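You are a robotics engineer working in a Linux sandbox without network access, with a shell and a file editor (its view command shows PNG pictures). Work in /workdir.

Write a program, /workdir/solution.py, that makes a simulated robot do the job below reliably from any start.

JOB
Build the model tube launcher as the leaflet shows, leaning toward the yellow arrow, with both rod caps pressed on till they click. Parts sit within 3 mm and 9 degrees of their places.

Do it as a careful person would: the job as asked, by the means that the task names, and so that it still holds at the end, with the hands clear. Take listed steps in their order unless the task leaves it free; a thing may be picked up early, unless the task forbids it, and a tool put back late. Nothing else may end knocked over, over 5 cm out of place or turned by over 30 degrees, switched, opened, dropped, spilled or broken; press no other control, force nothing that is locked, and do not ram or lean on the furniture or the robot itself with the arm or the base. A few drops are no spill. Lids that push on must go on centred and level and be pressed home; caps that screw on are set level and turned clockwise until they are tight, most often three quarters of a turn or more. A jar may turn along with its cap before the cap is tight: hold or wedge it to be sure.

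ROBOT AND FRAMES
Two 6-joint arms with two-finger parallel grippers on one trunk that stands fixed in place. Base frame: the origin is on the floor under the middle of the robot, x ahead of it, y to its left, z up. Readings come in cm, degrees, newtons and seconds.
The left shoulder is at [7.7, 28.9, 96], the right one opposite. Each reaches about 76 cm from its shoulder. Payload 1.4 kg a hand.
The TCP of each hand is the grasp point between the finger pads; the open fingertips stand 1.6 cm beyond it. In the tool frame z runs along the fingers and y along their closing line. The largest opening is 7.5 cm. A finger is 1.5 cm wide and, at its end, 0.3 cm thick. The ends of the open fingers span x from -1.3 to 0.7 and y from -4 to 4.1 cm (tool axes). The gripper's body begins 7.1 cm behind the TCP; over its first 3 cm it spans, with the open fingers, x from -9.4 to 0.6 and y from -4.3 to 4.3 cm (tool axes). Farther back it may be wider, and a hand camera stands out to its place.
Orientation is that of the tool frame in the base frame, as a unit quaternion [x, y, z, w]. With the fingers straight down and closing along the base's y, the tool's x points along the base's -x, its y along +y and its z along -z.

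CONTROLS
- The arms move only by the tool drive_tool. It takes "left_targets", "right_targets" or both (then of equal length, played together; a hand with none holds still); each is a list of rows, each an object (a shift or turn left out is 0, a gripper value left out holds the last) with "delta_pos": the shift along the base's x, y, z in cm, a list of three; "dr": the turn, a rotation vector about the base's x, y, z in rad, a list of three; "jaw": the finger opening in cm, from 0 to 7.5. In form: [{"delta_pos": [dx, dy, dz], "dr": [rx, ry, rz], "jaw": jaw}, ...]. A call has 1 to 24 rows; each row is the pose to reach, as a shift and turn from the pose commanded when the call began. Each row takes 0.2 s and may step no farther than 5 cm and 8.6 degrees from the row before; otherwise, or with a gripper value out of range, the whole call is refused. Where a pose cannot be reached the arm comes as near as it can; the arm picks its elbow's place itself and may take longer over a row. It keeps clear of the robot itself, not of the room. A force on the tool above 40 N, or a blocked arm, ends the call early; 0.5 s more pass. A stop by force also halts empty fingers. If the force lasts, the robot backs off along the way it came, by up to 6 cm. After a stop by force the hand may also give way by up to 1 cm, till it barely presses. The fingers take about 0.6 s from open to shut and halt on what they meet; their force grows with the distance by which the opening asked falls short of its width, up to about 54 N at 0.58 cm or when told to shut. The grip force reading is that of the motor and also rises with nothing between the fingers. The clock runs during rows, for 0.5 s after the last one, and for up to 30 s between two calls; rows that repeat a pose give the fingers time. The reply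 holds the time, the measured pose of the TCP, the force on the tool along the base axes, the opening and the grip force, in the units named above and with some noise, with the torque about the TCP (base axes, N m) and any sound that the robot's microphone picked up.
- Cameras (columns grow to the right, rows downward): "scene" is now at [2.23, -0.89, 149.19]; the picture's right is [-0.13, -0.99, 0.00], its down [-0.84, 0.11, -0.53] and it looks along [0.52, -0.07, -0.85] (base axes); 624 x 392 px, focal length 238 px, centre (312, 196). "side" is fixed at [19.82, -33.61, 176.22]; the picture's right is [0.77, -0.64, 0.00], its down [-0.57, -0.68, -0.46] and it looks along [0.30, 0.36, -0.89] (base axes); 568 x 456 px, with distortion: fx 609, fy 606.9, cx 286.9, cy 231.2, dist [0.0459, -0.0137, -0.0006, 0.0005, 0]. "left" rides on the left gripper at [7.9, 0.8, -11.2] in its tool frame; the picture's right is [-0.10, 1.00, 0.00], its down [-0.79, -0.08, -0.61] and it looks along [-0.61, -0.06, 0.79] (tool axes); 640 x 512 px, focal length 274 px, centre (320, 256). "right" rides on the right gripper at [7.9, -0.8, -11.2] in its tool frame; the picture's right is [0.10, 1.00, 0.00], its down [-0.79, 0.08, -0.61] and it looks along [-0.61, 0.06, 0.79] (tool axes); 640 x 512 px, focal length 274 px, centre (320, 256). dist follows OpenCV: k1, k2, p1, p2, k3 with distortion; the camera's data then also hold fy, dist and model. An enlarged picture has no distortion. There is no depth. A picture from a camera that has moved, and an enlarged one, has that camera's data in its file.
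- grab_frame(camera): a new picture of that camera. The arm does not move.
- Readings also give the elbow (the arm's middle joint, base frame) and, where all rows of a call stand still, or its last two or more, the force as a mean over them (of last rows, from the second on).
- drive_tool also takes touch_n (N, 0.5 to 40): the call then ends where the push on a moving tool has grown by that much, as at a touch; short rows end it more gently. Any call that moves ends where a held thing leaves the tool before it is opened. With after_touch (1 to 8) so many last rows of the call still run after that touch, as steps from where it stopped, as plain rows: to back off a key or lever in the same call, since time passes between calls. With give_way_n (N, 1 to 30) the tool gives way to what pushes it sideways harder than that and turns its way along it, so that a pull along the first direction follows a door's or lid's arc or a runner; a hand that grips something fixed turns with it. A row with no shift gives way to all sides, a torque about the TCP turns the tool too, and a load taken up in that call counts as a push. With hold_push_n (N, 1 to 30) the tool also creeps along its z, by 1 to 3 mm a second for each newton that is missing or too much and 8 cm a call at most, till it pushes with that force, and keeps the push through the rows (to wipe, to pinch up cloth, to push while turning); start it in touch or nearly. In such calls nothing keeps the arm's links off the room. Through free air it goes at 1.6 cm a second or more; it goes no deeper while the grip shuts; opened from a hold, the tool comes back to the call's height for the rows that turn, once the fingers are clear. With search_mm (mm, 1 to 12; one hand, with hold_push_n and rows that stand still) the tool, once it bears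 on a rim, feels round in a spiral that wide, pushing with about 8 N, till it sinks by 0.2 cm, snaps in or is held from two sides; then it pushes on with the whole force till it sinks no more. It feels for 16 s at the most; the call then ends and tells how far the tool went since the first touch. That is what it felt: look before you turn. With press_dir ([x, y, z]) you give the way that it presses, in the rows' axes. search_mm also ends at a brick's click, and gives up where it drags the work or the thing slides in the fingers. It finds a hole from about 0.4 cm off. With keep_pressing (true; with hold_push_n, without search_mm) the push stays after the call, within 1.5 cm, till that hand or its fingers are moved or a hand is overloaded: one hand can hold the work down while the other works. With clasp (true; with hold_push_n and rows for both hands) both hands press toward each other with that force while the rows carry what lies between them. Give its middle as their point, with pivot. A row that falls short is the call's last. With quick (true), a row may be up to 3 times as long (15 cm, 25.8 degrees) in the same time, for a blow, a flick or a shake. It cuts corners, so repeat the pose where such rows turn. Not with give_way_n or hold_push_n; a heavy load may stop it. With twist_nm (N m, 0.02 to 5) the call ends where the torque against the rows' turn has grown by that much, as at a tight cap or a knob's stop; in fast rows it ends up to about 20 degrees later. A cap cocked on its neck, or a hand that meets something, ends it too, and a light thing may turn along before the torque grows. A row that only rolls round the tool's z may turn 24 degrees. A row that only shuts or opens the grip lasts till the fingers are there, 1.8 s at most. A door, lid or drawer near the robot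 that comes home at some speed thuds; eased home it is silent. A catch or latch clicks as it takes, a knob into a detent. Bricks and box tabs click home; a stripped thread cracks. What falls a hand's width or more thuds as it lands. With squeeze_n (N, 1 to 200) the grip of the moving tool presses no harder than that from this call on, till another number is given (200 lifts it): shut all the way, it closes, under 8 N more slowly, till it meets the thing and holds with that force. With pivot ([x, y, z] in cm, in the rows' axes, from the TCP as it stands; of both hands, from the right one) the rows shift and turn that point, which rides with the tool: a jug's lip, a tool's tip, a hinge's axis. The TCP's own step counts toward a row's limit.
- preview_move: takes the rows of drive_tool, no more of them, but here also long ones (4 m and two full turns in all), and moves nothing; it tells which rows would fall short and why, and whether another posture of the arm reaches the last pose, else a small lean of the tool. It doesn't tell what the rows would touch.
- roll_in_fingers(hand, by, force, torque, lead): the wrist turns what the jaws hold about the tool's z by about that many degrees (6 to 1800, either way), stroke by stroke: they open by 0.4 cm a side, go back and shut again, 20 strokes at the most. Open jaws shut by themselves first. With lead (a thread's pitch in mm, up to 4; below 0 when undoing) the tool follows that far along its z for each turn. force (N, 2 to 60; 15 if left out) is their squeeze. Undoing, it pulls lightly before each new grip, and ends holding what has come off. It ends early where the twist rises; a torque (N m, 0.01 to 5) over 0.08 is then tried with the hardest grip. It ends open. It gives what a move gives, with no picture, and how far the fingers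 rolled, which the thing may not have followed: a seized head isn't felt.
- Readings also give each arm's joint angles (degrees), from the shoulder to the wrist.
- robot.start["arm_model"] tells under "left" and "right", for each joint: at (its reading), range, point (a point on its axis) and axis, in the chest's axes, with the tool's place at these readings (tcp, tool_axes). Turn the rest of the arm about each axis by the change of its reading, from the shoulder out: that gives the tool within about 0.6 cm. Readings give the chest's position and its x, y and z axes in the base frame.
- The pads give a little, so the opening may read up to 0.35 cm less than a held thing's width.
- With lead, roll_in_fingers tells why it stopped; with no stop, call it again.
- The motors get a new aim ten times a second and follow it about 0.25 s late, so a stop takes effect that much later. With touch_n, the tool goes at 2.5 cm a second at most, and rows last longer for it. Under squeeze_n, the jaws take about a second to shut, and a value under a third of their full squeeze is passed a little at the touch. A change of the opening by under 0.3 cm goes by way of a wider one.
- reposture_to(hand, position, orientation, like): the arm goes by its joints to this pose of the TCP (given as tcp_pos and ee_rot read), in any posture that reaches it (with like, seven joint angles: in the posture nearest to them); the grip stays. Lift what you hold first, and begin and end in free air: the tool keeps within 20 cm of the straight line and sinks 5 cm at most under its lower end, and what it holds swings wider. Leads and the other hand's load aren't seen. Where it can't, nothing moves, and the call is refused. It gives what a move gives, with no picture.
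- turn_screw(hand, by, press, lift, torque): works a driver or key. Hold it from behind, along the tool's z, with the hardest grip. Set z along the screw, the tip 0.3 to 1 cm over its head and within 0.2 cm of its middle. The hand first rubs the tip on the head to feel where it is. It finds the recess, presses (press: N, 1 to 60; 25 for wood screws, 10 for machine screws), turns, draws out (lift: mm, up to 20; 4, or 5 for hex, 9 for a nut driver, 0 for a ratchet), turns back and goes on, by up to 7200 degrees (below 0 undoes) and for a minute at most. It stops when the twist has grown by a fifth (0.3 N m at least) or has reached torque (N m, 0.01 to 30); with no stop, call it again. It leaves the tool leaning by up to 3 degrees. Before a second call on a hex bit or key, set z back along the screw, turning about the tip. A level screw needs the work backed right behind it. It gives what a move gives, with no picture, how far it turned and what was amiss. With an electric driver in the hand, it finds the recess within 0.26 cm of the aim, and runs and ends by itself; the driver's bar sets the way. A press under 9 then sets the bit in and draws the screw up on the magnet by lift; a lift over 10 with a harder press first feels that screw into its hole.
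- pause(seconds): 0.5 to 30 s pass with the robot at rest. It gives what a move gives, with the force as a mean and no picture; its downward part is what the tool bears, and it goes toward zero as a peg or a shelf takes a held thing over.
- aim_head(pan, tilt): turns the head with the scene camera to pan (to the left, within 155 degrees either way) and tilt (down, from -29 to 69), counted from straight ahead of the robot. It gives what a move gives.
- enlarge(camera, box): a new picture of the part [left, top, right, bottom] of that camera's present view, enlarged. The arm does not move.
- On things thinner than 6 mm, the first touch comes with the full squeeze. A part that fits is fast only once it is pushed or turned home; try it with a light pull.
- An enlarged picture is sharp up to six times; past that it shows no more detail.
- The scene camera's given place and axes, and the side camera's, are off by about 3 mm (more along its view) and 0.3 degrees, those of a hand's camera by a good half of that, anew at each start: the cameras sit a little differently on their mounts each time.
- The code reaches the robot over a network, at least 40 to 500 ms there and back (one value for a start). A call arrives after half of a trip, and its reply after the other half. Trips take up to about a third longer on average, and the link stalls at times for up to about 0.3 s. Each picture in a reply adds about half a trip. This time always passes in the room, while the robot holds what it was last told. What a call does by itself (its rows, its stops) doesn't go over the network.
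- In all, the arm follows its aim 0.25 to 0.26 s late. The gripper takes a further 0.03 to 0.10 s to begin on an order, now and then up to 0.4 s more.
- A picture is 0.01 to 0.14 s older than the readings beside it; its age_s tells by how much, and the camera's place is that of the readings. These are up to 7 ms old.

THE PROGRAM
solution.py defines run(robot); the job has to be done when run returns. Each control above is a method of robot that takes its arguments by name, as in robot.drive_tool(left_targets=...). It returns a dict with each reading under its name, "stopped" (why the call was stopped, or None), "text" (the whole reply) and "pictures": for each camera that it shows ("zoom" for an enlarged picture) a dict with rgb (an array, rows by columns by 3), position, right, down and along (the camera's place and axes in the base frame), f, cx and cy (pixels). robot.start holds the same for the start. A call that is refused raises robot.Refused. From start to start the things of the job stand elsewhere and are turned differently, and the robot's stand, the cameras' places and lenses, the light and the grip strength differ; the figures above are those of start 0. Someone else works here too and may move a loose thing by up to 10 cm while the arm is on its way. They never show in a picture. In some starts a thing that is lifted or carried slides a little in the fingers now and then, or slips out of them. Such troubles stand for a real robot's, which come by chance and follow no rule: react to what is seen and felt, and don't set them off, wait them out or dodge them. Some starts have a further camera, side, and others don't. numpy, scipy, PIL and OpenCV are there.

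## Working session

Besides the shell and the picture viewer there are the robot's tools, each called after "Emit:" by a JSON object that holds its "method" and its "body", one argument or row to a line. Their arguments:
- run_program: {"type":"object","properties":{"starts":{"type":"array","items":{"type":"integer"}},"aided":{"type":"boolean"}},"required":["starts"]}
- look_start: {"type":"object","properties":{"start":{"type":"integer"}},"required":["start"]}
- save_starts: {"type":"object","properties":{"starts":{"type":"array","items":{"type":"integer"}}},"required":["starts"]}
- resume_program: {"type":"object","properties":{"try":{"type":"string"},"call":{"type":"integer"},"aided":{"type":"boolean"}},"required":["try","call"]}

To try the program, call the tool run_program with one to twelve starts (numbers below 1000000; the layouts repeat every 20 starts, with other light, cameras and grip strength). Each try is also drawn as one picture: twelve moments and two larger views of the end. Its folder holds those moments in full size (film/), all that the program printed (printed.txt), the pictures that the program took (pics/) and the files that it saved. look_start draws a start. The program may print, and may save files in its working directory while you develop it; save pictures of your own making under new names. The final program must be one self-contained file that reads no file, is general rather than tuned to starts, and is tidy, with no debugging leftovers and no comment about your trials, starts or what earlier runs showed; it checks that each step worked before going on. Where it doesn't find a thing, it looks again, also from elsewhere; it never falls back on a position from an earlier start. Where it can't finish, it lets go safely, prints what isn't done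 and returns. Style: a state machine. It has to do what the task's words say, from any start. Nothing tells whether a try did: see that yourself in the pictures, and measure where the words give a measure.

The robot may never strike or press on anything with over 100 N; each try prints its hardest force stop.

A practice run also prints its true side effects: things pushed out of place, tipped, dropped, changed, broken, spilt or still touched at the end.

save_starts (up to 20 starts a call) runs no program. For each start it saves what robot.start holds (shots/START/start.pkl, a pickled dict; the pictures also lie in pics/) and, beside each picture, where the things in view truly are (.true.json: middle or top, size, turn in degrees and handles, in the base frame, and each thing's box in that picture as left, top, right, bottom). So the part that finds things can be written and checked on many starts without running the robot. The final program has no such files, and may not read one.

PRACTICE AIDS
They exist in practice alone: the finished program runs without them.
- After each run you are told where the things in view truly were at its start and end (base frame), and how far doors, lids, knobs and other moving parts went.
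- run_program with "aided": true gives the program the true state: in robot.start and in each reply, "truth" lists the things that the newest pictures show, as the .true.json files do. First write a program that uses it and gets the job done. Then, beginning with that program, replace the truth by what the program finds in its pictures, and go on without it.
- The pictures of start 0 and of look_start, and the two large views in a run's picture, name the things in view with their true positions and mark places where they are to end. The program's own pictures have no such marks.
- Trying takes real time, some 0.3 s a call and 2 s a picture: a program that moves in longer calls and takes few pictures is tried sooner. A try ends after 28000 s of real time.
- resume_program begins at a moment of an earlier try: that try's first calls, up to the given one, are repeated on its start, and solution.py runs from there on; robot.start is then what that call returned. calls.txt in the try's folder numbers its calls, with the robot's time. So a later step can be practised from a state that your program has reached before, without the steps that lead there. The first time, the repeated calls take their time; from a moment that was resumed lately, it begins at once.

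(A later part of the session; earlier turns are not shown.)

```bash
cd /workdir; cat dev/p6_job.py
```

```text
# ---------------------------------------------------------------- the job

class Step:
    """One part of the leaflet, with its seat in the cradle's frame.

    Mouths are the heights over the seat at which it meets a rod or hole, from the top down.
    """

    def __init__(self, kind, seat, *mouths):
        self.kind, self.seat, self.mouths = kind, seat, mouths


def leaflet():
    steps = [Step(CRADLE, np.eye(4), PEG_TOP - PEG_FOOT), Step(BREECH_PLATE, SLOPE, ROD_LENGTH)]
    steps += [Step(SPACERS, SLOPE @ shift(0, y, BREECH), ROD_LENGTH - BREECH) for y in (ROD_Y, -ROD_Y)]
    steps += [Step(GUIDE_PLATE, SLOPE @ shift(z=BREECH + SPACER), ROD_LENGTH - BREECH - SPACER)]
    steps += [Step(CAPS, SLOPE @ shift(0, y, STACK), ROD_LENGTH - STACK) for y in (ROD_Y, -ROD_Y)]
    for x, row in ((1.5, (RED_TUBE, BLUE_TUBE, RED_TUBE)), (-1.5, (BLUE_TUBE, RED_TUBE, BLUE_TUBE))):
        steps += [Step(kind, SLOPE @ shift(x, y, TUBE_FOOT), STACK - TUBE_FOOT, BREECH - TUBE_FOOT)
                  for kind, y in zip(row, (3, 0, -3))]
    return steps


def assembled(steps):
    shape = Shape()
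    for step in steps:
        shape.add(step.kind.shape, step.seat)
    return shape


def doubt(kind, degrees, cm):
    return degrees, degrees, 0.05 if kind.round else degrees, cm, cm, cm


class Job:
    """The state machine. Each state is a method that returns the next state, or None at the end."""
    TRIES = 8

    def __init__(self, robot):
        self.robot = robot
        self.arms = [Arm(robot, side) for side in ('left', 'right')]
        self.arm = self.head = None
        self.todo, self.built = leaflet(), []
        self.mount = self.launcher = self.rack = None
        self.stack = Shape().add(MOUNT.shape, shift(z=-PEG_FOOT))
        self.loose, self.mistaken = {}, []
        self.part = self.grip = self.hold = self.held = self.seat = self.spot = None
        self.gripping = self.calibrated = self.taken = self.in_place = False
        self.troubles = self.pressings = self.squarings = 0
        self.twist = 0.0

    def run(self):
        state = self.find_mount
        while state:
            try:
                state = state()
            except (Trouble, self.robot.Refused) as trouble:
                print('Trouble:', trouble)
                self.troubles += 1
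                state = self.recover if self.troubles < self.TRIES else self.give_up
                if self.troubles > self.TRIES + 2:
                    return self.report()

    # ---- helpers

    @property
    def step(self):
        return self.todo[0]

    @property
    def level(self):
        return self.mount[2, 3]

    @property
    def axis(self):
        return (self.launcher @ self.step.seat)[:3, 2]

    def goal(self, height):
        """The tool's pose that has the held part this far above its seat."""
        return self.launcher @ self.seat @ shift(z=height) @ inv(self.held)

    def relation(self):
        """The held part's pose in the frame of its seat."""
        return inv(self.launcher @ self.seat) @ self.arm.tool @ self.held

    def miss(self):
        """How far to the side of its seat's axis the held part is, at its worst fitting point."""
        points = [(0, -ROD_Y, 0), (0, ROD_Y, 0)] if self.step.kind.symmetry == 180 else [(0, 0, 0)]
        return norm((apply(self.relation(), points) - points)[:, :2], axis=1).max()

    def holds(self):
        return self.gripping and -0.45 < self.arm.opening - self.step.kind.width < 0.6

    def clear_height(self):
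        """A height that is above everything on the board."""
        return max(apply(self.launcher, self.stack.point)[:, 2].max(), self.level + TUBE_FOOT + TUBE) + 2

    def engaged(self):
        """Whether the held part is on its rod or peg, or in its hole."""
        x, y, height = self.relation()[:3, 3]
        return np.hypot(x, y) < 0.8 and height < self.step.mouths[0] - 0.3

    def clicked(self):
        return 'snap' in self.arm.sounds or 'click' in self.arm.sounds

    def park(self, arm):
        goal = shift(29, 47 if arm.side == 'left' else -47, 99) @ spin(Y, -15) @ DOWN
        for _ in range(3):
            if arm.distance(goal) > 3:
                arm.travel(96, goal)
            if arm.distance(goal) > 3:
                arm.forget_order()

    def take_arm(self, arm):
        if arm is not self.arm:
            self.park(self.arm)
        self.arm = arm

    def head_view(self, centre, half_x, half_y, height):
        corners = np.array(square(half_x, half_y, 0) + square(half_x, half_y, height)) + centre
        box = self.head.box(apply(inv(self.head.camera), corners), 0)
        return Picture(self.robot.enlarge(camera='scene', box=box)['pictures']['zoom'])

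    def look_at_seat(self, part):
        return self.arm.look(np.vstack([apply(part, self.step.kind.shape.point),
                                        apply(self.launcher, self.stack.point)]))

    def see_launcher(self, picture, reach, blockers):
        """Fits all that is built, then by itself the part that takes the next one, for parts have play."""
        host = self.built[4 if self.todo and self.step.kind in TUBES else 0] if self.built else None
        level = pose(self.mount[:3, :3], self.launcher[:3, 3])
        for places, reach in (([self.launcher], reach), ([level @ spin(Z, yaw) for yaw in (0, -5, 5)], 2.5)):
            fit = locate(picture, self.stack, places, reach, blockers, sigma=(1.5, 1.5, 2, 0.5, 0.5, 0.5))
            place = fit.place
            if len(self.built) > 1:
                others = blockers + [(assembled(step for step in self.built if step is not host), place, 0.03)]
                fit = locate(picture, host.kind.shape, [place @ host.seat], 0, others,
                             sigma=(0.4, 0.4, 0.4, 0.06, 0.06, 0.03), reaches=(4, 3, 2, 2))
                if fit.share < 0.8:
                    alone = locate(picture, host.kind.shape, [self.launcher @ host.seat], 0.5, others,
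                                   sigma=(1.5, 1.5, 2, 0.5, 0.5, 0.5))
                    fit = alone if alone.share > max(fit.share + 0.1, 0.8) else fit
                place = fit.place @ inv(host.seat)
            if fit.share > 0.6:
                self.launcher = place
                return
        raise Trouble('the launcher is not seen where it should be')

    def fit_held(self, picture, shape, helds, reach, sigma):
        return locate(picture, shape, [self.arm.tool @ held for held in helds], reach,
                      [(self.stack, self.launcher, 0.05)], rolls=(0,), sigma=sigma,
                      pivot=(inv(self.held) @ PINCH)[:3, 3])

    def see_held(self, picture, reach):
        """Finds the part in the fingers; it may have slid or swung between them."""
        kind = self.step.kind
        fit = self.fit_held(picture, kind.shape, [self.held], reach, doubt(kind, 3, 0.3))
        if fit.share < 0.75:
            helds = [swung(self.held, a) for a in (0, -8, 8, -16, 16, -25, 25)]
            wide = self.fit_held(picture, kind.shape, helds, 1.5, doubt(kind, 4, 0.6))
            fit = wide if wide.merit > 1.3 * fit.merit else fit
        if fit.share < 0.45:
            raise Trouble(f'the {kind.name} is not seen in the fingers')
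        self.held = inv(self.arm.tool) @ fit.place

    def see_held_tube(self, picture, reach):
        """A tube's slide shows by its nose. Its swing shows by its tail alone, and not once that is in a hole."""
        arm, kind = self.arm, self.step.kind
        slide = nose_slide(picture, inv(arm.eye) @ self.held)
        held = self.held @ shift(z=slide if abs(slide) > 0.18 else 0)
        shape = tube_shape(min(arm.opening + 0.12, kind.width), rims=[4])
        fit = self.fit_held(picture, shape, [held], 0, (0.5, 0.05, 0.05, 0.1 if reach else 0.02, 0.1, 0.1))
        if fit.share < 0.4:
            raise Trouble(f'the {kind.name} is not seen in the fingers')
        self.held = inv(arm.tool) @ fit.place
        if self.relation()[2, 3] > self.step.mouths[0] - 0.15:
            self.held = swung(self.held, tail_swing(picture, kind, self.held, arm.eye))

    def observe(self, reach=0.0):
        """Measures anew how the part lies in the fingers and where the launcher stands."""
        if not self.holds():
            raise Trouble(f'the {self.step.kind.name} has slipped out of the fingers')
        picture = self.look_at_seat(self.arm.tool @ self.held)
        (self.see_held_tube if self.step.kind in TUBES else self.see_held)(picture, reach)
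        self.see_launcher(picture, max(reach, 0.5), [(self.step.kind.shape, self.arm.tool @ self.held, 0.08)])

    # ---- getting to know the table

    def find_mount(self):
        for arm in self.arms:
            self.park(arm)
        for pan, tilt in ((0, 52), (30, 52), (-30, 52), (0, 35), (0, 66)):
            self.robot.aim_head(pan=pan, tilt=tilt)
            self.head = Picture(self.robot.grab_frame(camera='scene')['pictures']['scene'])
            for _, rough in resting(self.head, MOUNT, shift(z=75), 5):
                picture = self.head_view(rough[:3, 3], 10, 10, 6)
                for _, place in resting(picture, MOUNT, shift(z=rough[2, 3]), 3):
                    for way in (upright(place), upright(place) @ spin(Z, 180)):
                        arrow = (np.array(ARROW) + np.mean(ARROW, 0)) / 2
                        if shows(picture, apply(inv(picture.camera) @ way, arrow), 'yellow') > 0.6:
                            self.mount, self.launcher = way, way @ shift(z=PEG_FOOT)
                            return self.calibrate
        raise Trouble('the mount with its arrow is not to be seen')

    def calibrate(self):
        """Each hand finds its own fingers and the mount in one picture, and so learns its errors."""
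        for arm, side in zip(self.arms, (1, -1)):
            self.arm = arm
            spot = self.mount[:3, 3] + (-4 - self.troubles, 3 * side, 15)
            arm.travel(98, shift(*spot) @ spin(Y, -20) @ DOWN, jaw=7.5)
            hand = hand_shape(arm.opening)
            picture = arm.look(np.vstack([apply(self.mount, MOUNT.shape.point), apply(arm.tool, hand.point)]), 1.5)
            fingers = search(picture, hand, inv(arm.eye), 0.6, rolls=(0,), pivot=arm.eye[:3, 3], sigma=[0.2] * 6)
            mount = locate(picture, MOUNT.shape, [self.mount], 4, rolls=(-6, -3, 0, 3, 6), sigma=(5, 5, 5, 2, 2, 2))
            if mount.share < 0.55:
                raise Trouble(f'the {arm.side} hand does not see the mount')
            if fingers.share > 0.5:
                arm.eye = inv(fingers.seen)
            arm.correct(self.mount @ inv(mount.seen) @ inv(arm.eye))
            self.park(arm)
        self.calibrated = True
        return self.survey

    def overview(self):
        for arm in self.arms:
            self.park(arm)
        return [self.head_view(self.mount[:3, 3] + (1.5, y, 0), 20, 22, 6) for y in (21, -21)]

    def hand_view(self, spot, half_x, half_y):
        """A picture round this spot by the nearer hand, from above all that stands on the board."""
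        self.take_arm(self.arms[0 if spot[1] > self.mount[1, 3] else 1])
        height = self.clear_height() + 3
        x, y = np.clip(spot[:2] - (5, 0), (26, -45), (50, 45))
        self.arm.travel(height, shift(x, y, height) @ spin(Y, -15) @ DOWN, jaw=7.5)
        return self.arm.look(spot + square(half_x, half_y, 0))

    def find(self, kind, pictures, rests=(shift(),), **options):
        """The places of the loose parts of this kind. What lies in line with the launcher is not taken for one."""
        back, found = inv(self.launcher), []
        for picture, rest in product(pictures, rests):
            for merit, place in resting(picture, kind, shift(z=self.level) @ rest, **options):
                if self.stack.hides(apply(back @ place, kind.marks), (back @ picture.camera)[:3, 3], 0).mean() < 0.7:
                    found.append((merit, place))
        return [place for _, place in distinct(found, kind.size)]

    def sunk(self, kind, place):
        """Whether a part that lay there would be partly in the table or in the rack."""
        axis = apply(place, np.linspace(0, kind.height * Z, 8))
        in_rack = self.rack is not None and RACK.shape.hides(apply(inv(self.rack), axis), 1000 * Z, 0).any()
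        return lies(place) and (in_rack or axis[:, 2].min() < self.level - BOARD)

    def survey(self):
        """Finds the parts that stand on the board or in the rack, with the head's camera."""
        pictures = self.overview()
        for kind in {step.kind for step in self.todo} - set(TUBES):
            self.loose[kind] = [upright(place) for place in self.find(kind, pictures)]
        self.rack = next(map(upright, self.find(RACK, pictures)), self.rack)
        for kind in TUBES:
            places = [] if self.rack is None else [self.rack @ shift(x, y, TUBE_FOOT) for x, y in RACK_HOLES]
            self.loose[kind] = [shift(*place[:3, 3]) for place in places if any(
                shows(picture, apply(inv(picture.camera) @ place, kind.marks), kind.colour) > 0.7
                for picture in pictures)]
        for kind, places in self.loose.items():
            self.loose[kind] = [place for place in places
                                if all(norm(place[:2, 3] - spot) > 1.5 for spot in self.mistaken)]
        return self.choose

    def look_around(self):
        """Seeks a missing part, which may have fallen: with the head, then with the hands from spot to spot.

        A close look settles how it lies, and at what height.
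        """
        kind = self.step.kind
        rests = [shift()] + [lying(kind)] * kind.round
        propped = [lying(kind, tilt) for tilt in (-20, 20)] * kind.round
        levelled = [shift(z=level) @ rest for level in (-BOARD, 0, 1.2, 2.2) for rest in rests + propped]
        spots = ((-6, 0), (6, 0), (-6, 18), (6, 18), (-6, -18), (6, -18), (-16, 10), (-16, -10))
        views = ([self.hand_view(self.mount[:3, 3] + (x, y, 0), 10, 14)] for x, y in spots)
        for pictures in chain([self.overview()], views):
            for rough in self.find(kind, pictures, rests, level_doubt=1.5, tilt_doubt=3, enough=0.45)[:5]:
                points = apply(rough, kind.shape.point)
                close = self.hand_view(points.mean(0), *np.ptp(points, axis=0)[:2] / 2 + 3)
                places = self.find(kind, [close], levelled, level_doubt=0.6, tilt_doubt=8, enough=0.75)
                self.loose[kind] = [place for place in places if not self.sunk(kind, place)][:1]
                if self.loose[kind]:
                    return self.choose
        raise Trouble(f'no {kind.name} is to be seen')

    # ---- fetching a part

    def choose(self):
        """Picks the next part, and an arm and a grip that reach both the part and its seat."""
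        if not self.todo:
            return self.review
        kind = self.step.kind
        if not self.loose[kind]:
            return self.look_around
        self.part = min(self.loose[kind], key=lambda place: place[0, 3] - 0.02 * place[1, 3])
< truncated lines 299-326 >
...aw) for yaw in range(0, 360, kind.symmetry or 90)]
        seats.sort(key=lambda seat: abs(heading(inv(self.part) @ self.launcher @ seat)) * (not kind.round))
        holds = sorted(kind.grips, key=lambda hold: (self.part @ hold)[1, 0])
        edge = inv(self.part) @ shift(*self.part[:3, 3]) @ shift(x=-kind.width / 2)
        yaws = (0, 30, -30, 60, -60, 90, -90) if kind.round else (0,)
        for seat, arm, yaw, lean, hold in product(seats, self.nearer_first(), yaws, range(16), holds):
            yield arm, spin(Z, yaw) @ edge @ spin(Y, -lean) @ inv(edge) @ hold, hold, seat, None

    def side_ways(self):
        """The same for a lying part; failing those, with a spot before the board to lay it down handier."""
        kind, hold = self.step.kind, side_grip(self.step.kind)
        for yaw, arm in product((30, -30, 0, 60, -60), self.nearer_first()):
            yield arm, hold, hold, self.step.seat @ spin(Z, yaw), None
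        for arm, lean, flip, way in product(self.nearer_first(), (90, 105, 75, 120, 60), (0, 180), (1, -1)):
            side, hold = 1 if arm.side == 'left' else -1, side_grip(kind, lean, flip)
            spot = shift(*self.mount[:3, 3] + (-13, 13 * side, 0.2 - BOARD)) @ spin(Z, 100 * way - 25 * side)
            yield arm, hold, hold, self.step.seat, spot @ lying(kind)

    def crowding(self, tool, opening):
        """How many points of the hand would meet other things on the way straight down to this pose."""
        things = [(kind.shape, place) for kind, places in self.loose.items() for place in places]
        things += [(self.stack, self.launcher)] + [(RACK.shape, self.rack)] * (self.rack is not None)
        points, sky = apply(tool, hand_points(opening)), tool[:3, 3] + 1000 * Z
        return sum(shape.hides(apply(inv(place), points), apply(inv(place), sky), 0.15).sum() for shape, place in things)

    def see_loose(self, reach):
        kind, shape = self.step.kind, self.step.kind.shape_at(self.part)
        picture = self.arm.look(apply(self.part, shape.point), 1.0 + reach)
        blockers = [(self.stack, self.launcher, 0.05)] + [(RACK.shape, self.rack, 0.1)] * (kind in TUBES)
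        degrees = 5 if lies(self.part) else 1
        sigma = (1, 1, 0.05, 0.1, 0.1, 0.3) if self.in_place and kind.round else doubt(kind, degrees, 0.7)
        fit = locate(picture, shape, [self.part], reach, blockers, sigma=sigma)
        if fit.share < 0.75 and not self.in_place:
            around = [shift(*way) @ self.part for way in np.vstack([np.eye(3), -np.eye(3)])]
            wide = locate(picture, shape, around, 1.5, blockers, sigma=doubt(kind, 1.5 * degrees, 1.0))
            fit = wide if wide.share > max(fit.share, 0.75) else fit
        if fit.share < (0.5 if self.in_place else 0.6):
            self.mistaken.append(self.part[:2, 3])
            raise Trouble(f'the {kind.name} is not where it was')
        self.part = fit.place

    def approach(self):
        """Brings the open fingers round the part, with a look from above it and another from close by."""
        arm, kind = self.arm, self.step.kind
        up, top = (-X, kind.width / 2) if lies(self.part) else (Z, kind.top)
        above = top - (self.grip @ PINCH)[:3, 3] @ up + 2.8

        def over(height):
            return self.part @ shift(*up * height) @ self.grip

        if self.in_place:
            arm.move(over(above), pace=1.5, jaw=kind.width + 1.0)
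        else:
            jaws = [kind.jaw] + [kind.width + gap for gap in (0.9, 0.4) if lies(self.part)]
            jaw = min(jaws, key=lambda jaw: self.crowding(over(0), jaw))
            arm.travel(self.clear_height() + 2.5, over(above), jaw=jaw)
            self.see_loose(1.5)
        arm.move(over(above - 1.2), over(1.0), pace=1.5)
        self.see_loose(0.6)
        for attempt in range(3):
            arm.move(over(0), pace=1.0, free=not attempt)
            if arm.distance(over(0)) < 0.3 + (0.35 if lies(self.part) else 0.15) * attempt:
                return self.close
        arm.move(over(above), pace=1.0, free=False)
        raise Trouble(f'the fingers do not get round the {kind.name}')

    def close(self):
        arm, kind = self.arm, self.step.kind
        self.gripping, self.held = True, inv(self.hold)
        arm.set_jaw(0)
        if not self.holds():
            raise Trouble(f'the fingers missed the {kind.name}')
        self.taken = True
        if self.in_place:
            self.observe(0.5)
            return self.insert
        up = Z if lies(self.part) else self.part[:3, 2]
        arm.move(shift(*up * 3) @ arm.tool, pace=1.0, free=False)
        return self.carry

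    def lay_down(self):
        self.part = self.spot
        self.put_back()
        self.loose[self.step.kind].append(self.spot)
        self.troubles += 1
        return self.choose if self.troubles < self.TRIES else self.give_up

    def carry(self):
        if self.spot is not None:
            return self.lay_down
        arm, step = self.arm, self.step
        points = apply(self.held, step.kind.shape.point)
        hang = max(-(points @ tool[2, :3]).min() for tool in (arm.tool, self.goal(0)))
        above = [8, 2.5] if step.kind in TUBES else [2.5]
        arm.travel(self.clear_height() + hang, *(self.goal(step.mouths[0] + gap) for gap in above))
        self.observe(1.2)
        return self.insert

    # ---- fitting it

    def next_height(self, height, aimed):
        """Where to go from this height: to just over the next mouth, through it once well aimed, or to the seat."""
        for mouth in self.step.mouths:
            if height > mouth + 0.65 or (height > mouth + 0.05 and not aimed):
                return max(mouth + 0.3, height - 2.5)
            if height > mouth - 0.3:
                return mouth - 0.5
        return max(height - 2.0, 0.1 if self.step.kind.round else 0.0)

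    def insert(self):
        """Brings the part down to its seat, look by look; where it catches, it is drawn back and aimed anew."""
        arm, step = self.arm, self.step
        catches = misses = 0
        for _ in range(30):
            height = self.relation()[2, 3]
            if height < 0.45:
                return self.press if step.kind is CAPS else self.release
            aimed = self.miss() < 0.17 + 0.03 * misses
            misses = 0 if aimed or height > step.mouths[0] + 0.65 else misses + 1
            target = self.next_height(height, aimed)
            arm.move(self.goal(target), pace=0.8 if height - target > 1.2 else 0.4, free=target > step.mouths[0])
            self.observe()
            reached = self.relation()[2, 3]
            if target < min(height - 0.3, step.mouths[0]) and reached > max(target + 0.33, 0.45):
                at_mouth = [abs(reached - mouth) < 0.2 for mouth in step.mouths]
                if any(at_mouth) or height - reached < 0.2:
                    catches += 1
                    if catches > 4:
                        break
                    back = 1.4 if step.kind in TUBES and at_mouth[0] else 0.4
                    arm.move(self.goal(reached + back), pace=0.5, free=False)
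                    self.observe()
        raise Trouble(f'the {step.kind.name} does not go in')

    def press(self):
        """Presses a cap till it clicks. The push aims under the mount's middle, or the cradle would rock."""
        arm, point = self.arm, self.held[:3, 3]
        self.pressings += 1
        for force in (10, 13, 16, 19):
            if self.clicked() or not self.holds():
                break
            try:
                arm.push(point, force * unit(self.launcher[:3, 3] - 3 * Z - apply(arm.tool, point)))
            except Trouble:
                continue
        arm.push(point, np.zeros(3))
        return self.release

    def release(self):
        arm, kind = self.arm, self.step.kind
        self.gripping = False
        arm.set_jaw(min(kind.width + (0.7 if kind.round else 1.4), 7.5))
        arm.move(shift(*self.axis * 4.5) @ arm.tool, pace=1.2, free=False)
        return self.check

    def revisit(self):
        """Takes the open hand back to where it can see the seat."""
        kind = self.step.kind
        view = self.goal(6 + 0.5 * self.troubles)
        self.arm.travel(self.clear_height() + 4, shift(*self.axis * 3) @ view, view, jaw=min(kind.width + 1.4, 7.5))
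        return self.check

    def check(self):
        """With the hand drawn back, sees whether the part sits in its seat, is caught above it, or is not there."""
        step, kind = self.step, self.step.kind
        picture = self.look_at_seat(self.launcher @ self.seat @ shift(z=1))
        self.see_launcher(picture, 1.0, [(kind.shape, self.launcher @ self.seat, 0.15)])
        seat = self.launcher @ self.seat
        options = dict(blockers=[(self.stack, self.launcher, -0.05)],
                       sigma=(1, 0.3, 0.05, 0.03, 0.1, 0.4) if kind.round else doubt(kind, 3, 0.3))
        fit = locate(picture, kind.shape, [seat], 0.5, **options)
        if fit.share < 0.9:
            heights = np.arange(0.5, step.mouths[0] + 0.3, 0.4)
            higher = locate(picture, kind.shape, [seat @ shift(z=z) for z in heights], **options)
            fit = higher if higher.share > fit.share + 0.12 else fit
        off = difference(inv(seat) @ fit.place, np.eye(4))
        painted_right = shows(picture, apply(fit.seen, kind.marks), kind.colour) > 0.5
        enough = (0.33 if kind in TUBES else 0.45) if painted_right else 0.7
        if fit.share < enough or norm(off[:2]) > 0.6:
            self.taken = False
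            raise Trouble(f'the {kind.name} is not in its place')
        unclicked = kind is CAPS and not self.clicked() and (self.pressings < 3 or off[2] > 0.15)
        if unclicked or off[2] > 0.3 or np.degrees(norm(off[3:])) > 6:
            self.part, self.grip, self.in_place = fit.place, self.hold, True
            self.troubles += 1
            return self.approach if self.troubles < self.TRIES else self.give_up
        if kind is CRADLE:
            self.launcher = fit.place
        self.built.append(self.todo.pop(0))
        self.stack, self.troubles, self.taken, self.mistaken = assembled(self.built), 0, False, []
        return self.choose

    # ---- the end

    def review(self):
        """With the hands clear, sees that all parts are there and how far the cradle has turned on its peg."""
        for arm in self.arms:
            self.park(arm)
        picture = self.head_view(self.mount[:3, 3], 8, 9, 14)
        seat = self.mount @ shift(z=PEG_FOOT)
        whole = locate(picture, self.stack, [seat @ spin(Z, yaw) for yaw in (0, -4, 4)], 1.0,
                       sigma=(0.5, 0.5, 3, 0.2, 0.2, 0.1))
        mount = locate(picture, MOUNT.shape, [self.mount], 0.5, [(self.stack, whole.place, 0.1)],
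                       sigma=(0.2, 0.2, 1, 0.3, 0.3, 0.1))
        if min(whole.share, mount.share) < 0.35 or norm((inv(seat) @ whole.place)[:3, 3]) > 0.6:
            raise Trouble('the launcher does not look whole')
        self.twist = heading(inv(mount.place) @ whole.place)
        return self.square if abs(self.twist) > 1.0 + 0.6 * self.squarings and self.squarings < 3 else self.report

    def square(self):
        """Takes the guide plate between the fingers and turns the launcher square on its peg."""
        arm, plate = self.arm, self.built[4].seat
        self.squarings += 1
        holds = [grip(yaw, 25, 0.95) for yaw in (-90, 90)]
        holds = [shift(y=3 * np.sign(hold[1, 0])) @ hold for hold in holds]
        hold = next(hold for hold in holds if arm.reaches(self.launcher @ plate @ hold))
        points = np.vstack([apply(self.launcher, self.stack.point), apply(self.mount, MOUNT.shape.point)])
        arm.travel(self.clear_height() + 2.5, self.launcher @ plate @ shift(z=8) @ hold, jaw=7.5)
        for height in (1.5, 0):
            self.see_launcher(arm.look(points), 1.2, [])
            arm.move(self.launcher @ plate @ shift(z=height) @ hold, pace=1.2)
        arm.set_jaw(0, 25)
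        for _ in range(4):
            twist = self.see_twist(arm.look(points))
            if abs(twist) < 0.6:
                break
            arm.move(self.launcher @ spin(Z, -twist) @ inv(self.launcher) @ arm.tool, pace=0.4, free=False)
        arm.set_jaw(7.5)
        arm.move(shift(*(self.launcher @ plate)[:3, 2] * 9) @ arm.tool, pace=1.2)
        return self.review

    def see_twist(self, picture):
        self.see_launcher(picture, 0.8, [])
        place = pose(self.mount[:3, :3], self.launcher[:3, 3]) @ shift(z=-PEG_FOOT)
        mount = locate(picture, MOUNT.shape, [place], 0.8, [(self.stack, self.launcher, 0.1)],
                       sigma=(2, 2, 3, 0.3, 0.3, 0.3))
        twist = heading(inv(mount.place) @ self.launcher)
        return twist if mount.share > 0.5 else 0.0

    def report(self):
        if self.todo:
            print('Not done:', ', '.join(step.kind.name for step in self.todo))
        elif self.troubles >= self.TRIES:
            print('Not done: the last look at the launcher')
        else:
            print(f'Done. The cradle is {abs(self.twist):.1f} degrees off the arrow.')

    # ---- when something has gone wrong

    def withdraw(self):
        """Draws the hand, and what it holds, off the launcher along the seat's axis."""
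        arm, step = self.arm, self.step
        x, y, height = self.relation()[:3, 3]
        if np.hypot(x, y) < 3 and height < step.mouths[0] + 1.5:
            arm.move(shift(*self.axis * (step.mouths[0] + 2 - height)) @ arm.tool, pace=0.8, free=False)

    def put_back(self):
        arm, kind = self.arm, self.step.kind
        self.withdraw()
        goal = self.part @ self.grip @ inv(self.held @ self.hold)
        arm.travel(self.clear_height() + kind.height, shift(z=3) @ goal)
        arm.move(goal, pace=0.6, free=False)
        self.gripping = self.taken = False
        arm.set_jaw(min(kind.width + 1.4, 7.5))

    def recover(self):
        if self.mount is None:
            return self.find_mount
        if not self.calibrated:
            return self.calibrate
        if not self.todo:
            return self.review
        if self.holds():
            retry = self.troubles % 3 and not (self.step.kind is CAPS and self.relation()[2, 3] < 0.5)
            if self.engaged() and (not retry or self.in_place):
                return self.release
            if self.troubles % 3:
                self.withdraw()
                return self.carry
            self.put_back()
        elif self.gripping:
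            self.gripping = False
            self.arm.set_jaw(min(self.step.kind.width + 0.7, 7.5))
            self.withdraw()
        return self.revisit if self.taken else self.survey

    def give_up(self):
        """Leaves what it holds on its rod or puts it back, and takes the hands away."""
        if self.todo and self.holds():
            self.release() if self.engaged() else self.put_back()
        for arm in self.arms:
            self.park(arm)
        return self.report


def run(robot):
    Job(robot).run()
```

```bash
cd /workdir; sed -n 295,330p dev/p6_job.py; cat dev/p4_arm.py
```

```text
        kind = self.step.kind
        if not self.loose[kind]:
            return self.look_around
        self.part = min(self.loose[kind], key=lambda place: place[0, 3] - 0.02 * place[1, 3])
        self.loose[kind] = [place for place in self.loose[kind] if place is not self.part]
        best = None
        for way in self.side_ways() if lies(self.part) else self.ways():
            arm, grip, hold, seat, spot = way
            goals = [self.launcher @ seat @ shift(z=z) @ hold for z in (0, 7)]
            goals = [self.part @ grip] + (goals if spot is None else [spot @ hold, spot @ side_grip(kind)])
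            crowding = self.crowding(goals[0], kind.jaw)
            if (not best or crowding < best[0]) and all(arm.reaches(goal) for goal in goals):
                best = crowding, way
                if not crowding:
                    break
        if not best:
            raise Trouble(f'no arm reaches the {kind.name} and its place')
        arm, self.grip, self.hold, self.seat, self.spot = best[1]
        self.take_arm(arm)
        self.in_place, self.pressings, arm.sounds = False, 0, ''
        return self.approach

    def nearer_first(self):
        return self.arms if self.part[1, 3] > self.mount[1, 3] else self.arms[::-1]

    def ways(self):
        """Arms, grips, the holds that come of them and seats for a standing part, the simplest first.

        A grip that leans to the side to stay in reach tips the part level with the pads as they shut.
        """
        kind = self.step.kind
        seats = [self.step.seat @ spin(Z, yaw) for yaw in range(0, 360, kind.symmetry or 90)]
        seats.sort(key=lambda seat: abs(heading(inv(self.part) @ self.launcher @ seat)) * (not kind.round))
        holds = sorted(kind.grips, key=lambda hold: (self.part @ hold)[1, 0])
        edge = inv(self.part) @ shift(*self.part[:3, 3]) @ shift(x=-kind.width / 2)
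        yaws = (0, 30, -30, 60, -60, 90, -90) if kind.round else (0,)
# ---------------------------------------------------------------- arms

class Trouble(Exception):
    """A step did not go as it should."""


class Arm:
    """One arm, steered joint by joint so that the friction of each joint is allowed for.

    A motor comes to rest short of its order: by centre + band when it went up, by
    centre - band when it went down. The joint's angle q trails the motor's by the play
    of its gear. The robot does not tell its present order, so that is estimated too.
    """
    JOINTS = [0, 1, 3, 4, 5, 6]
    CENTRE = np.array([0, -0.35, -0.2, -0.2, 0, 0])
    BAND = np.array([0.36, 1.8, 1.0, 1.3, 1.0, 0.78])
    SCATTER = np.array([0.07, 0.17, 0.28, 0.3, 0.2, 0.17])
    PLAY = np.array([0.12, 0.08, 0.02, 0.02, 0.07, 0.05])
    STIFFNESS = np.array([80, 80, 80, 10, 10, 10])
    STRAIGHTEST_ELBOW, EASY_ELBOW = 24, 40
    EASY_POSTURE = np.array([0, 35, 80, 45, 90, 0.0])

    def __init__(self, robot, side):
        self.robot, self.side = robot, side
        model = robot.start['arm_model'][side]
        chest = pose(np.transpose(robot.start['chest axes']), robot.start['chest position'])
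        self.zero = np.array(model['at'])[self.JOINTS]
        self.low, self.high = (np.array(model['range'])[self.JOINTS] + (5, -5)).T
        self.low[2] = self.STRAIGHTEST_ELBOW
        self.pivots = apply(chest, np.array(model['point'])[self.JOINTS])
        self.axes = unit(np.array(model['axis'])[self.JOINTS] @ chest[:3, :3].T)
        self.home = chest @ pose(Rotation.from_matrix(np.transpose(model['tool_axes'])).as_matrix(), model['tcp'])
        self.offset, self.origin, self.q, self.sounds = np.zeros(6), np.zeros(3), self.zero, ''
        self.read(robot.start)
        self.lens = Picture(robot.start['pictures'][side])
        self.eye = inv(self.tool) @ self.lens.camera
        self.centre, self.band = self.CENTRE, self.BAND
        self.doubt = np.diag(np.r_[0.15 * self.BAND, 0.12 * self.BAND, np.zeros(6)]) ** 2
        self.forget_order()

    # ---- kinematics

    def chain(self, q):
        """The tool's pose at these joint angles, and its shift and turn (rad) per degree of each."""
        frame, pivots, axes = np.eye(4), [], []
        for pivot, axis, change in zip(self.pivots, self.axes, q - self.zero):
            pivots.append(apply(frame, pivot))
            axes.append(frame[:3, :3] @ axis)
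            rotation = turn(axis * np.radians(change))
            frame = frame @ pose(rotation, pivot - rotation @ pivot)
        tool = frame @ self.home
        return tool, np.radians(np.vstack([np.cross(axes, tool[:3, 3] - pivots).T, np.transpose(axes)]))

    def actual(self, q):
        """As chain, but allowing for the errors of the readings."""
        tool, rates = self.chain(q + self.offset)
        return shift(*self.origin) @ tool, rates

    def correct(self, tool):
        """Learns from the tool's true pose: its turn is put down to the wrist, the rest to a shift."""
        for _ in range(4):
            believed, rates = self.actual(self.q)
            self.offset[3:] += np.linalg.solve(rates[3:, 3:], difference(tool, believed)[3:])
        self.origin += difference(tool, self.tool)[:3]

    def solve(self, goal, q=None):
        """Joint angles for a pose of the tool; out of reach, its position counts for more than its turn."""
        q = self.q if q is None else q
        scale = np.array([1, 1, 1, 5, 5, 5])
        for _ in range(40):
            tool, rates = self.actual(q)
            error, rates = difference(goal, tool) * scale, rates * scale[:, None]
            for _ in range(2):
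                step = np.linalg.solve(rates.T @ rates + 2e-5 * np.eye(6), rates.T @ error)
                rates[:, ((q <= self.low) & (step < 0)) | ((q >= self.high) & (step > 0))] = 0
            q = np.clip(q + step * min(1, 15 / np.abs(step).max(initial=1)), self.low, self.high)
            if np.abs(step).max() < 0.003:
                break
        return q

    def reaches(self, goal, margin=5):
        """Whether the arm gets there with no joint near its limit, and with elbow and wrist well bent."""
        q = self.solve(goal, self.EASY_POSTURE)
        return (np.all((q > self.low + margin) & (q < self.high - margin))
                and q[2] > self.EASY_ELBOW and abs(q[4] - 90) < 60)

    @property
    def tool(self):
        return self.actual(self.q)[0]

    @property
    def camera(self):
        return self.tool @ self.eye

    def line(self, goal, q, pace):
        """Joint angles from q along the straight way to goal, at about pace cm a row, easing to a stop."""
        tool = self.actual(q)[0]
        gap = difference(goal, tool)
        length = max(norm(gap[:3]), np.degrees(norm(gap[3:])) / 2, np.abs(self.solve(goal, q) - q).max() / 1.6)
        count = int(1.5 * length / pace) + 2
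        path = []
        for share in np.sin(np.arange(1, count + 1) / count * np.pi / 2):
            q = self.solve(pose(turn(share * gap[3:]) @ tool[:3, :3], tool[:3, 3] + share * gap[:3]), q)
            path.append(q)
        if norm(difference(goal, self.actual(q)[0]) * (1, 1, 1, 10, 10, 10)) > 3:
            raise Trouble(f'the {self.side} arm has no straight way to its goal')
        return path

    # ---- readings and friction

    def read(self, reply):
        q = np.array(reply[self.side + '_joint angles'])[self.JOINTS]
        told = pose(Rotation.from_quat(reply[self.side + '_ee_rot']).as_matrix(), reply[self.side + '_tcp_pos'])
        tool, rates = self.chain(q)
        weight = np.array([4, 4, 4, 50, 50, 50])
        rates = rates * weight[:, None]
        self.motor = q + np.linalg.solve(rates.T @ rates + np.eye(6), rates.T @ (difference(told, tool) * weight))
        self.q = np.clip(self.q, self.motor - self.PLAY, self.motor + self.PLAY)
        self.sounds += str(reply.get('heard') or '')
        self.opening = reply[self.side + '_opening']

    def load(self, q):
        """By what factor each joint's friction has grown: the shoulder's grows with the arm's reach."""
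        reach = norm((apply(self.chain(q)[0], (0, 0, -12)) - self.pivots[0])[:2])
        return np.array([1, 0.15 + 0.85 * reach / 42, 1, 1, 1, 1])

    def forget_order(self):
        """At the start and after a stop, the order is only known to lie near where the arm is."""
        rates = self.chain(self.motor)[1]
        self.order = self.motor + self.centre
        self.doubt[12:], self.doubt[:, 12:] = 0, 0
        self.doubt[12:, 12:] = rates * self.BAND ** 2 @ rates.T

    def learn(self, ways, roughness):
        """A Kalman step on the centres, the bands and the error of the order's pose."""
        back, leads = inv(self.chain(self.motor)[1]), ways * self.load(self.motor)
        rows = np.hstack([np.eye(6), np.diag(leads), back])
        surprises = self.order - self.motor - self.centre - self.band * leads
        change = np.zeros(18)
        for j in np.flatnonzero(ways):
            spread = rows[j] @ self.doubt @ rows[j] + (roughness * self.SCATTER[j]) ** 2
            gain, most = self.doubt @ rows[j] / spread, 2 * np.sqrt(spread)
            change += gain * np.clip(surprises[j] - rows[j] @ change, -most, most)
            self.doubt -= np.outer(gain, rows[j] @ self.doubt)
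        self.centre, self.band = self.centre + change[:6], self.band + change[6:12]
        self.order = self.order - back @ change[12:]
        self.doubt[:6, :6] += np.diag(0.05 * self.SCATTER) ** 2

    # ---- moving

    def drive(self, rows, order, **options):
        """Runs rows that end at this joint order."""
        reply = self.robot.drive_tool(**{self.side + '_targets': rows}, **options)
        self.read(reply)
        self.order = order
        reason = reply['stopped'] or next((name for name in reply if 'out of reach' in name), None)
        if reason:
            self.forget_order()
            raise Trouble(f'the {self.side} arm stopped: {reason}')

    def play(self, orders, jaw=None):
        """Sends joint orders, one to a row; steps too long for a row are split."""
        steps, last = [], self.order
        for order in np.clip(orders, self.low - 4, self.high + 4):
            gap = difference(self.chain(order)[0], self.chain(last)[0])
            count = int(max(norm(gap[:3]) / 4.3, np.degrees(norm(gap[3:])) / 7.6)) + 1
            steps += list(np.linspace(last, order, count + 1)[1:])
            last = order
        for batch in np.array_split(steps, (len(steps) + 23) // 24):
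            start = self.chain(self.order)[0]
            gaps = [difference(self.chain(order)[0], start) for order in batch]
            rows = [{'delta_pos': gap[:3].tolist(), 'dr': gap[3:].tolist()} for gap in gaps]
            if jaw is not None:
                rows[0]['jaw'] = float(jaw)
            self.drive(rows, batch[-1])

    def move(self, *goals, pace=3.0, free=True, jaw=None):
        """Goes straight from goal to goal, leading each joint by its friction and play."""
        orders, last, motor = [], self.q, self.motor
        for goal in goals:
            path = np.vstack([last, self.line(goal, last, pace)])
            moving = np.ptp(path, axis=0) > 0.07
            ways = np.sign(np.diff(path, axis=0)) * moving
            ways = np.vstack([0.9 * ways[0], ways])
            motors = np.where(moving, path + self.PLAY * ways, motor)
            orders += list(motors + self.centre + self.band * ways * [self.load(q) for q in path])
            turning = np.select([ways[-1] > 0, ways[-1] < 0], [path.min(0), path.max(0)], last)
            last, motor = np.where(moving, path[-1], last), motors[-1]
        self.play(orders + orders[-1:], jaw)
        self.q = np.clip(turning, self.motor - self.PLAY, self.motor + self.PLAY)
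        if free and self.q[2] > self.EASY_ELBOW:
            steady = (np.abs(last - turning) > 0.25) & np.all(ways == ways[-1] * np.abs(ways), axis=0)
            self.learn(ways[-1] * steady, 1 if len(orders) < 12 else 2.5)

    def drawn_in(self, place, height):
        """This pose at another height, drawn toward the shoulder till the elbow is well bent.

        For a while after a stretched elbow has bent, the hand is centimetres from where it is read.
        """
        place = shift(z=height - place[2, 3]) @ place
        inward = shift(*0.5 * unit((self.pivots[0] - place[:3, 3]) * (1, 1, 0)))
        for _ in range(14):
            if self.solve(place, self.EASY_POSTURE)[2] > self.EASY_ELBOW + 5:
                break
            place = inward @ place
        return place

    def travel(self, height, goal, *further, **options):
        """Goes up to at least this height, across, down to goal, and on to the further poses.

        Where a joint's limit bars the short way across, it goes by the posture that lies midway.
        """
        top = max(height, goal[2, 3])
        up, over = self.drawn_in(self.tool, max(top, self.tool[2, 3])), self.drawn_in(goal, top)
        end = self.solve(over, self.EASY_POSTURE)
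        midway = self.actual((self.q + end) / 2)[0]
        detour = [self.drawn_in(midway, top)] if np.abs(self.solve(over) - end).max() > 20 else []
        goals, last = [], self.tool
        for place in (up, *detour, over, goal, *further):
            if norm(difference(place, last)) > 0.3 or place is goal and not goals:
                goals.append(place)
                last = place
        self.move(*goals, pace=3.5, **options)

    def distance(self, goal):
        return norm(goal[:3, 3] - self.tool[:3, 3])

    def push(self, point, force):
        """Stays where it is and bears on what a point of the tool touches with this force (N)."""
        tool, rates = self.actual(self.q)
        moves = rates[:3] + np.cross(rates[3:].T, tool[:3, :3] @ point).T
        torque = np.degrees(force @ moves) / 100
        bend = np.degrees(torque / self.STIFFNESS)
        order = self.motor + self.centre + bend + np.clip(bend, -self.band, self.band)
        self.play(list(np.linspace(self.order, order, 6)[1:]) + [order])

    def set_jaw(self, opening, squeeze=200):
        """Lets the joints go slack, then opens or shuts the fingers."""
        order = self.motor + self.centre
        if np.abs(order - self.order).max() > 4:
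            self.play([order])
        gap = difference(self.chain(order)[0], self.chain(self.order)[0])
        row = {'delta_pos': gap[:3].tolist(), 'dr': gap[3:].tolist()}
        self.drive([row, {**row, 'jaw': float(opening)}, row], order, squeeze_n=squeeze)

    def look(self, points, margin=0.8):
        """A picture by the hand's camera, enlarged round these points."""
        reply = self.robot.enlarge(camera=self.side, box=self.lens.box(apply(inv(self.camera), points), margin))
        self.sounds += str(reply.get('heard') or '')
        picture = Picture(reply['pictures']['zoom'])
        picture.camera = self.camera
        picture.blockers = [(hand_shape(self.opening), inv(self.eye), 0.12)]
        return picture
```

```bash
cd /workdir; cat dev/dbg.py; cat dev/build.sh; cat dev/exp_drop.py; cat runs/034_start55/printed.txt; wc -l runs/034_start5[56]/log.txt
```

```text
# ======== development layer
import os, pickle, traceback, time as _time
np.set_printoptions(precision=2, suppress=True, linewidth=170, sign=' ', floatmode='fixed')
_D = dict(n=0, im=None, pic=None, calls=0, log=[], state='', fits='', fitlog=[], job=None, clock=0, events=[])
def _fmt(d): return ' '.join('%.1f' % v for v in d[:3, 3] * 10).replace('-0.0', '0').replace('0.0 ', '0 ') + ' r ' + ' '.join('%.1f' % v for v in np.degrees(turn_vector(d))).replace('-0.0', '0')
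def _flush():
    if _D['im'] is not None:
        cv2.putText(_D['im'], _D['tag'], (60, 16), 0, .55, (255, 0, 255), 1, cv2.LINE_AA)
        cv2.imwrite('f%03d.jpg' % _D['n'], _D['im'][..., ::-1], [1, 88]); _D['im'] = None
def _draw(pic, shape, seen, blockers):
    if _D['pic'] is not pic:
        _flush(); _D['pic'] = pic; _D['n'] = pic.number; _D['tag'] = _D['state']
    if _D['im'] is None: _D['im'] = np.ascontiguousarray(np.clip(pic.rgb, 0, 255).astype(np.uint8))
    _, px, n = pic.edges(shape, seen, blockers)
    if len(px):
        o, c = pic.edge_offsets(px, n, 2)
        for (u, v), oo in zip(px, o):
            cv2.circle(_D['im'], (int(round(u*16)), int(round(v*16))), 14, (0,255,255) if abs(oo) < .9 else (255,0,0), -1, cv2.LINE_AA, 4)
_pinit = Picture.__init__
def _pi(self, data): _pinit(self, data); self.number = _D['calls']
Picture.__init__ = _pi
_locate = locate
def locate(picture, shape, places, reach=0.0, blockers=(), **k):
    fit = _locate(picture, shape, places, reach, blockers, **k); job = _D['job']; arm = job.arm; back = inv(picture.camera)
    if shape is not job.stack or len(job.built) < 2 or not job.todo: _draw(picture, shape, fit.seen, picture.blockers + [(o, back @ a, m) for o, a, m in blockers])
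    _D['fitlog'].append(dict(call=_D['calls'], side=arm.side, q=arm.q.copy(), motor=arm.motor.copy(), order=arm.order.copy(), offset=arm.offset.copy(), eye=arm.eye, seen=fit.seen, share=fit.share, count=fit.count,
        state=_D['state'], n=len(shape.point), camera=picture.camera, built=len(job.built), expected=back @ places[0], opening=arm.opening, stack=shape is job.stack))
    d = inv(places[0]) @ fit.place
    _D['fits'] += ' (%s%.2f/%d %s)' % ('W' * (len(places) > 1), fit.share, fit.count, _fmt(d)) if k.get('reaches') is None else ' h%.2f' % fit.share
    return fit
def _wrap(name):
    inner = getattr(Job, name)
    def outer(self, *a, **k):
        _D['fits'] = ''
        try: return inner(self, *a, **k)
        finally:
            r = self.relation() if name == 'observe' else inv(self.grip) @ inv(self.part) @ self.arm.tool
            print('  #%d %s' % (_D['calls'], name[:3]), _fmt(r), _D['fits']); _D['fits'] = ''
    setattr(Job, name, outer)
_tail = tail_swing
def tail_swing(*a):
    r = _tail(*a); _D['fits'] += ' sw%.1f' % r; return r
_nose = nose_slide
def nose_slide(*a):
    r = _nose(*a); _D['fits'] += ' sl%.1f' % (r * 10); return r
_wrap('observe'); _wrap('see_loose')
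_find = Job.find
def _fi(self, kind, pictures, *a, **k):
    out = _find(self, kind, pictures, *a, **k)
    if k:
        print('  #%d %s' % (_D['calls'], 'rough' if k['enough'] < .6 else 'CLOSE'), '; '.join('%s %s' % (apply(p, (0, 0, kind.height / 2)).round(1), p[:3, 2]) for p in out[:3]))
        _D['fitlog'].append(dict(call=_D['calls'], state='find', camera=pictures[-1].camera, kind=kind.name, out=out, level=self.level, launcher=self.launcher, built=len(self.built)))
        if k['enough'] > .6 and out: _draw(pictures[0], kind.shape, inv(pictures[0].camera) @ out[0], ())
    return out
Job.find = _fi
class _Robot:
    def __init__(s, robot): s.r = robot; s.start = robot.start; s.Refused = robot.Refused
    def __getattr__(s, name):
        def call(**k):
            _D['calls'] += 1; r = getattr(s.r, name)(**k); _D['clock'] = r.get('clock', _D['clock'])
            if any('out of reach' in k for k in r): print('  #%d SHORT' % _D['calls'], [v for k, v in r.items() if 'out of reach' in k])
            if r.get('stopped'): print('  #%d STOPPED' % _D['calls'], r['stopped']); _D['events'].append((_D['calls'], r['text']))
            if r.get('heard'): print('  #%d heard' % _D['calls'], repr(r['heard']))
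            if 'truth' in r: _D['truth'] = r['truth']
            if name == 'drive_tool': _D['reply'] = {k: v for k, v in r.items() if k not in ('pictures', 'text')}
            return r
        return call
_drive = Arm.drive
def _p(self, rows, order, **k):
    try: _drive(self, rows, order, **k)
    finally: _D['log'].append(dict(call=_D['calls'], side=self.side, order=self.order.copy(), q=self.q.copy(), motor=self.motor.copy(), fr=np.column_stack([self.centre, self.band]), state=_D['state'], rows=len(rows), r=_D['reply']))
Arm.drive = _p
_push = Arm.push
def _pu(self, point, force):
    _push(self, point, force); print('  #%d push' % _D['calls'], force, 'felt', _D['reply'].get(self.side + '_mean force'))
Arm.push = _pu
ARMKEYS = ('order', 'centre', 'band', 'doubt', 'offset', 'origin', 'eye', 'zero', 'low', 'high', 'pivots', 'axes', 'home')
def _states(job):
    for name in [n for n in vars(Job) if n in STATES]:
        def make(name, inner):
            def outer(self):
                _D['state'] = name + ' ' + (self.step.kind.name if self.todo else ''); _D['fits'] = ''
                if name not in ('approach', 'close', 'insert', 'release', 'check'):
                    print('#%d %s' % (_D['calls'], _D['state'] + ' t=%d' % _D['clock'] if name in ('choose', 'recover') else name), ('open %.2f' % self.arm.opening) if name in ('carry', 'recover') and self.arm else '')
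                if name == 'choose':
                    pickle.dump({k: v for k, v in vars(self).items() if k in ('mount', 'launcher', 'rack')} | dict(
                        loose={k.name: v for k, v in self.loose.items()}, built=len(self.built), arm=self.arm.side, start=self.robot.start, calls=_D['calls'], head=self.head and vars(self.head) | dict(maps={}),
                        arms=[{k: getattr(a, k) for k in ARMKEYS} for a in self.arms]), open('state%03d.pkl' % _D['calls'], 'wb'))
                    if len(self.built) >= STOP_AFTER: return None
                try: return inner(self)
                finally:
                    if _D['fits']: print('  #%d %s' % (_D['calls'], name), _D['fits'], 'twist %.1f' % self.twist if name == 'review' else '')
                    if name == 'survey': print('   loose', {k.name: [p[:3, 3].round(1).tolist() + [round(heading(p))] for p in v] for k, v in self.loose.items() if any(s.kind is k for s in self.todo)})
            outer.__name__ = name
            return outer
        setattr(Job, name, make(name, getattr(Job, name)))
STATES = 'find_mount survey calibrate choose approach close carry insert press release revisit check review square recover give_up look_around lay_down'.split()
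def run(robot):
    import builtins, io
    out = io.StringIO(); globals()['print'] = lambda *a, **k: builtins.print(*a, file=out, **k)
    try: _run(robot)
    finally:
        open('log.txt', 'w').write(out.getvalue())
        builtins.print('\n'.join(l[:120] for l in out.getvalue().split('\n') if any(w in l for w in ('Trouble', 'Error', 'Not done', 'Done')))[-500:])
def _run(robot):
    rb = _Robot(robot)
    if RESUME: S = pickle.load(open(RESUME, 'rb')); rb.start = S['start']
    job = _D['job'] = Job(rb); _states(job)
    try:
        if RESUME:
            _D['calls'] = S['calls']; now = rb.pause(seconds=0.5); job.head = Picture.__new__(Picture); vars(job.head).update(S['head'] | dict(blockers=[]))
            job.mount, job.launcher, job.rack = S['mount'], S.get('launcher', S.get('cradle')), S['rack']; job.calibrated = True
            kinds = {k.name: k for k in globals().values() if isinstance(k, Kind)}
            job.loose = {kinds[k]: v for k, v in S['loose'].items()}
            job.built, job.todo = job.todo[:S['built']], job.todo[S['built']:]
            if job.built: job.stack = assembled(job.built)
            for a, d in zip(job.arms, S['arms']):
                vars(a).update(d); a.read(now)
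                if a.side == S['arm']: job.arm = a
            job.find_mount = job.choose
        job.run()
    except Exception:
        print(traceback.format_exc()[-900:])
    finally:
        _flush(); pickle.dump(_D['log'], open('log.pkl', 'wb')); pickle.dump(_D['fitlog'], open('fits.pkl', 'wb')); pickle.dump(_D['events'], open('events.pkl', 'wb'))
        for a in job.arms: print(a.side, 'offset', a.offset[3:], a.origin, 'eye', a.eye[:3, 3], 'fr', a.centre, a.band)
#!/bin/bash
# build.sh [stop_after] [resume state]   |  build.sh final
cd /workdir/dev
cat p1_geom.py p2_models.py p3_fit.py p4_arm.py p5_find.py p6_job.py > ../solution.py
if [ "$1" != final ]; then cat dbg.py >> ../solution.py; echo "STOP_AFTER = ${1:-99}; RESUME = '$2'" >> ../solution.py; fi
cd ..; python3 -c "import solution"

_carry = Job.carry; _dropped = set()
def _ca(self):
    n = len(self.built); seed = int(abs(self.robot.start['left_tcp_pos'][0]) * 100); rng = np.random.default_rng(seed + n)
    drops = DROPS or set(np.random.default_rng(seed).choice([0, 1, 2, 3, 4, 5, 6, 7, 9, 11], 3, replace=False))
    if n in _dropped or n not in drops: return _carry(self)
    _dropped.add(n); arm = self.arm; kind = self.step.kind
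    if lies(self.part): return _carry(self)
    top = self.clear_height() + (8 if kind in TUBES else 1)
    far = rng.uniform() < FAR
    up = shift(z=(top - arm.tool[2, 3]) * (1 if far else rng.uniform(0.1, 1))) @ arm.tool
    to = up[:3, 3] + far * rng.uniform(0, 0.6 if kind.round else 0.3) * (self.goal(8)[:3, 3] - up[:3, 3]) * (1, 1, 0) + rng.normal(0, 0.3, 3)
    rot = spin(Z, rng.uniform(-15, 15) if kind.round else rng.uniform(-8, 8)) @ spin(Y, -rng.uniform(0, 20) if kind.round else -rng.uniform(0, 8)) @ pose(up[:3, :3])
    arm.move(up, shift(*to) @ rot); print('DROP', kind.name, to)
    arm.set_jaw(min(kind.width + 2, 7.5)); self.robot.pause(seconds=1.5); arm.set_jaw(0)
    raise Trouble('dropped')
_ca.__name__ = 'carry'
Job.carry = _ca
le: the right arm has no straight way to its goal
Trouble: the right arm has no straight way to its goal
Trouble: the right arm has no straight way to its goal
Trouble: the right arm has no straight way to its goal
Trouble: the right arm has no straight way to its goal
Trouble: the right arm has no straight way to its goal
Trouble: the right arm has no straight way to its goal
Not done: cradle, breech plate, spacer, spacer, guide plate, rod cap, rod cap, red tube, blue tube, red tube, blue tube,
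   75 runs/034_start55/log.txt
  261 runs/034_start56/log.txt
  336 total
```

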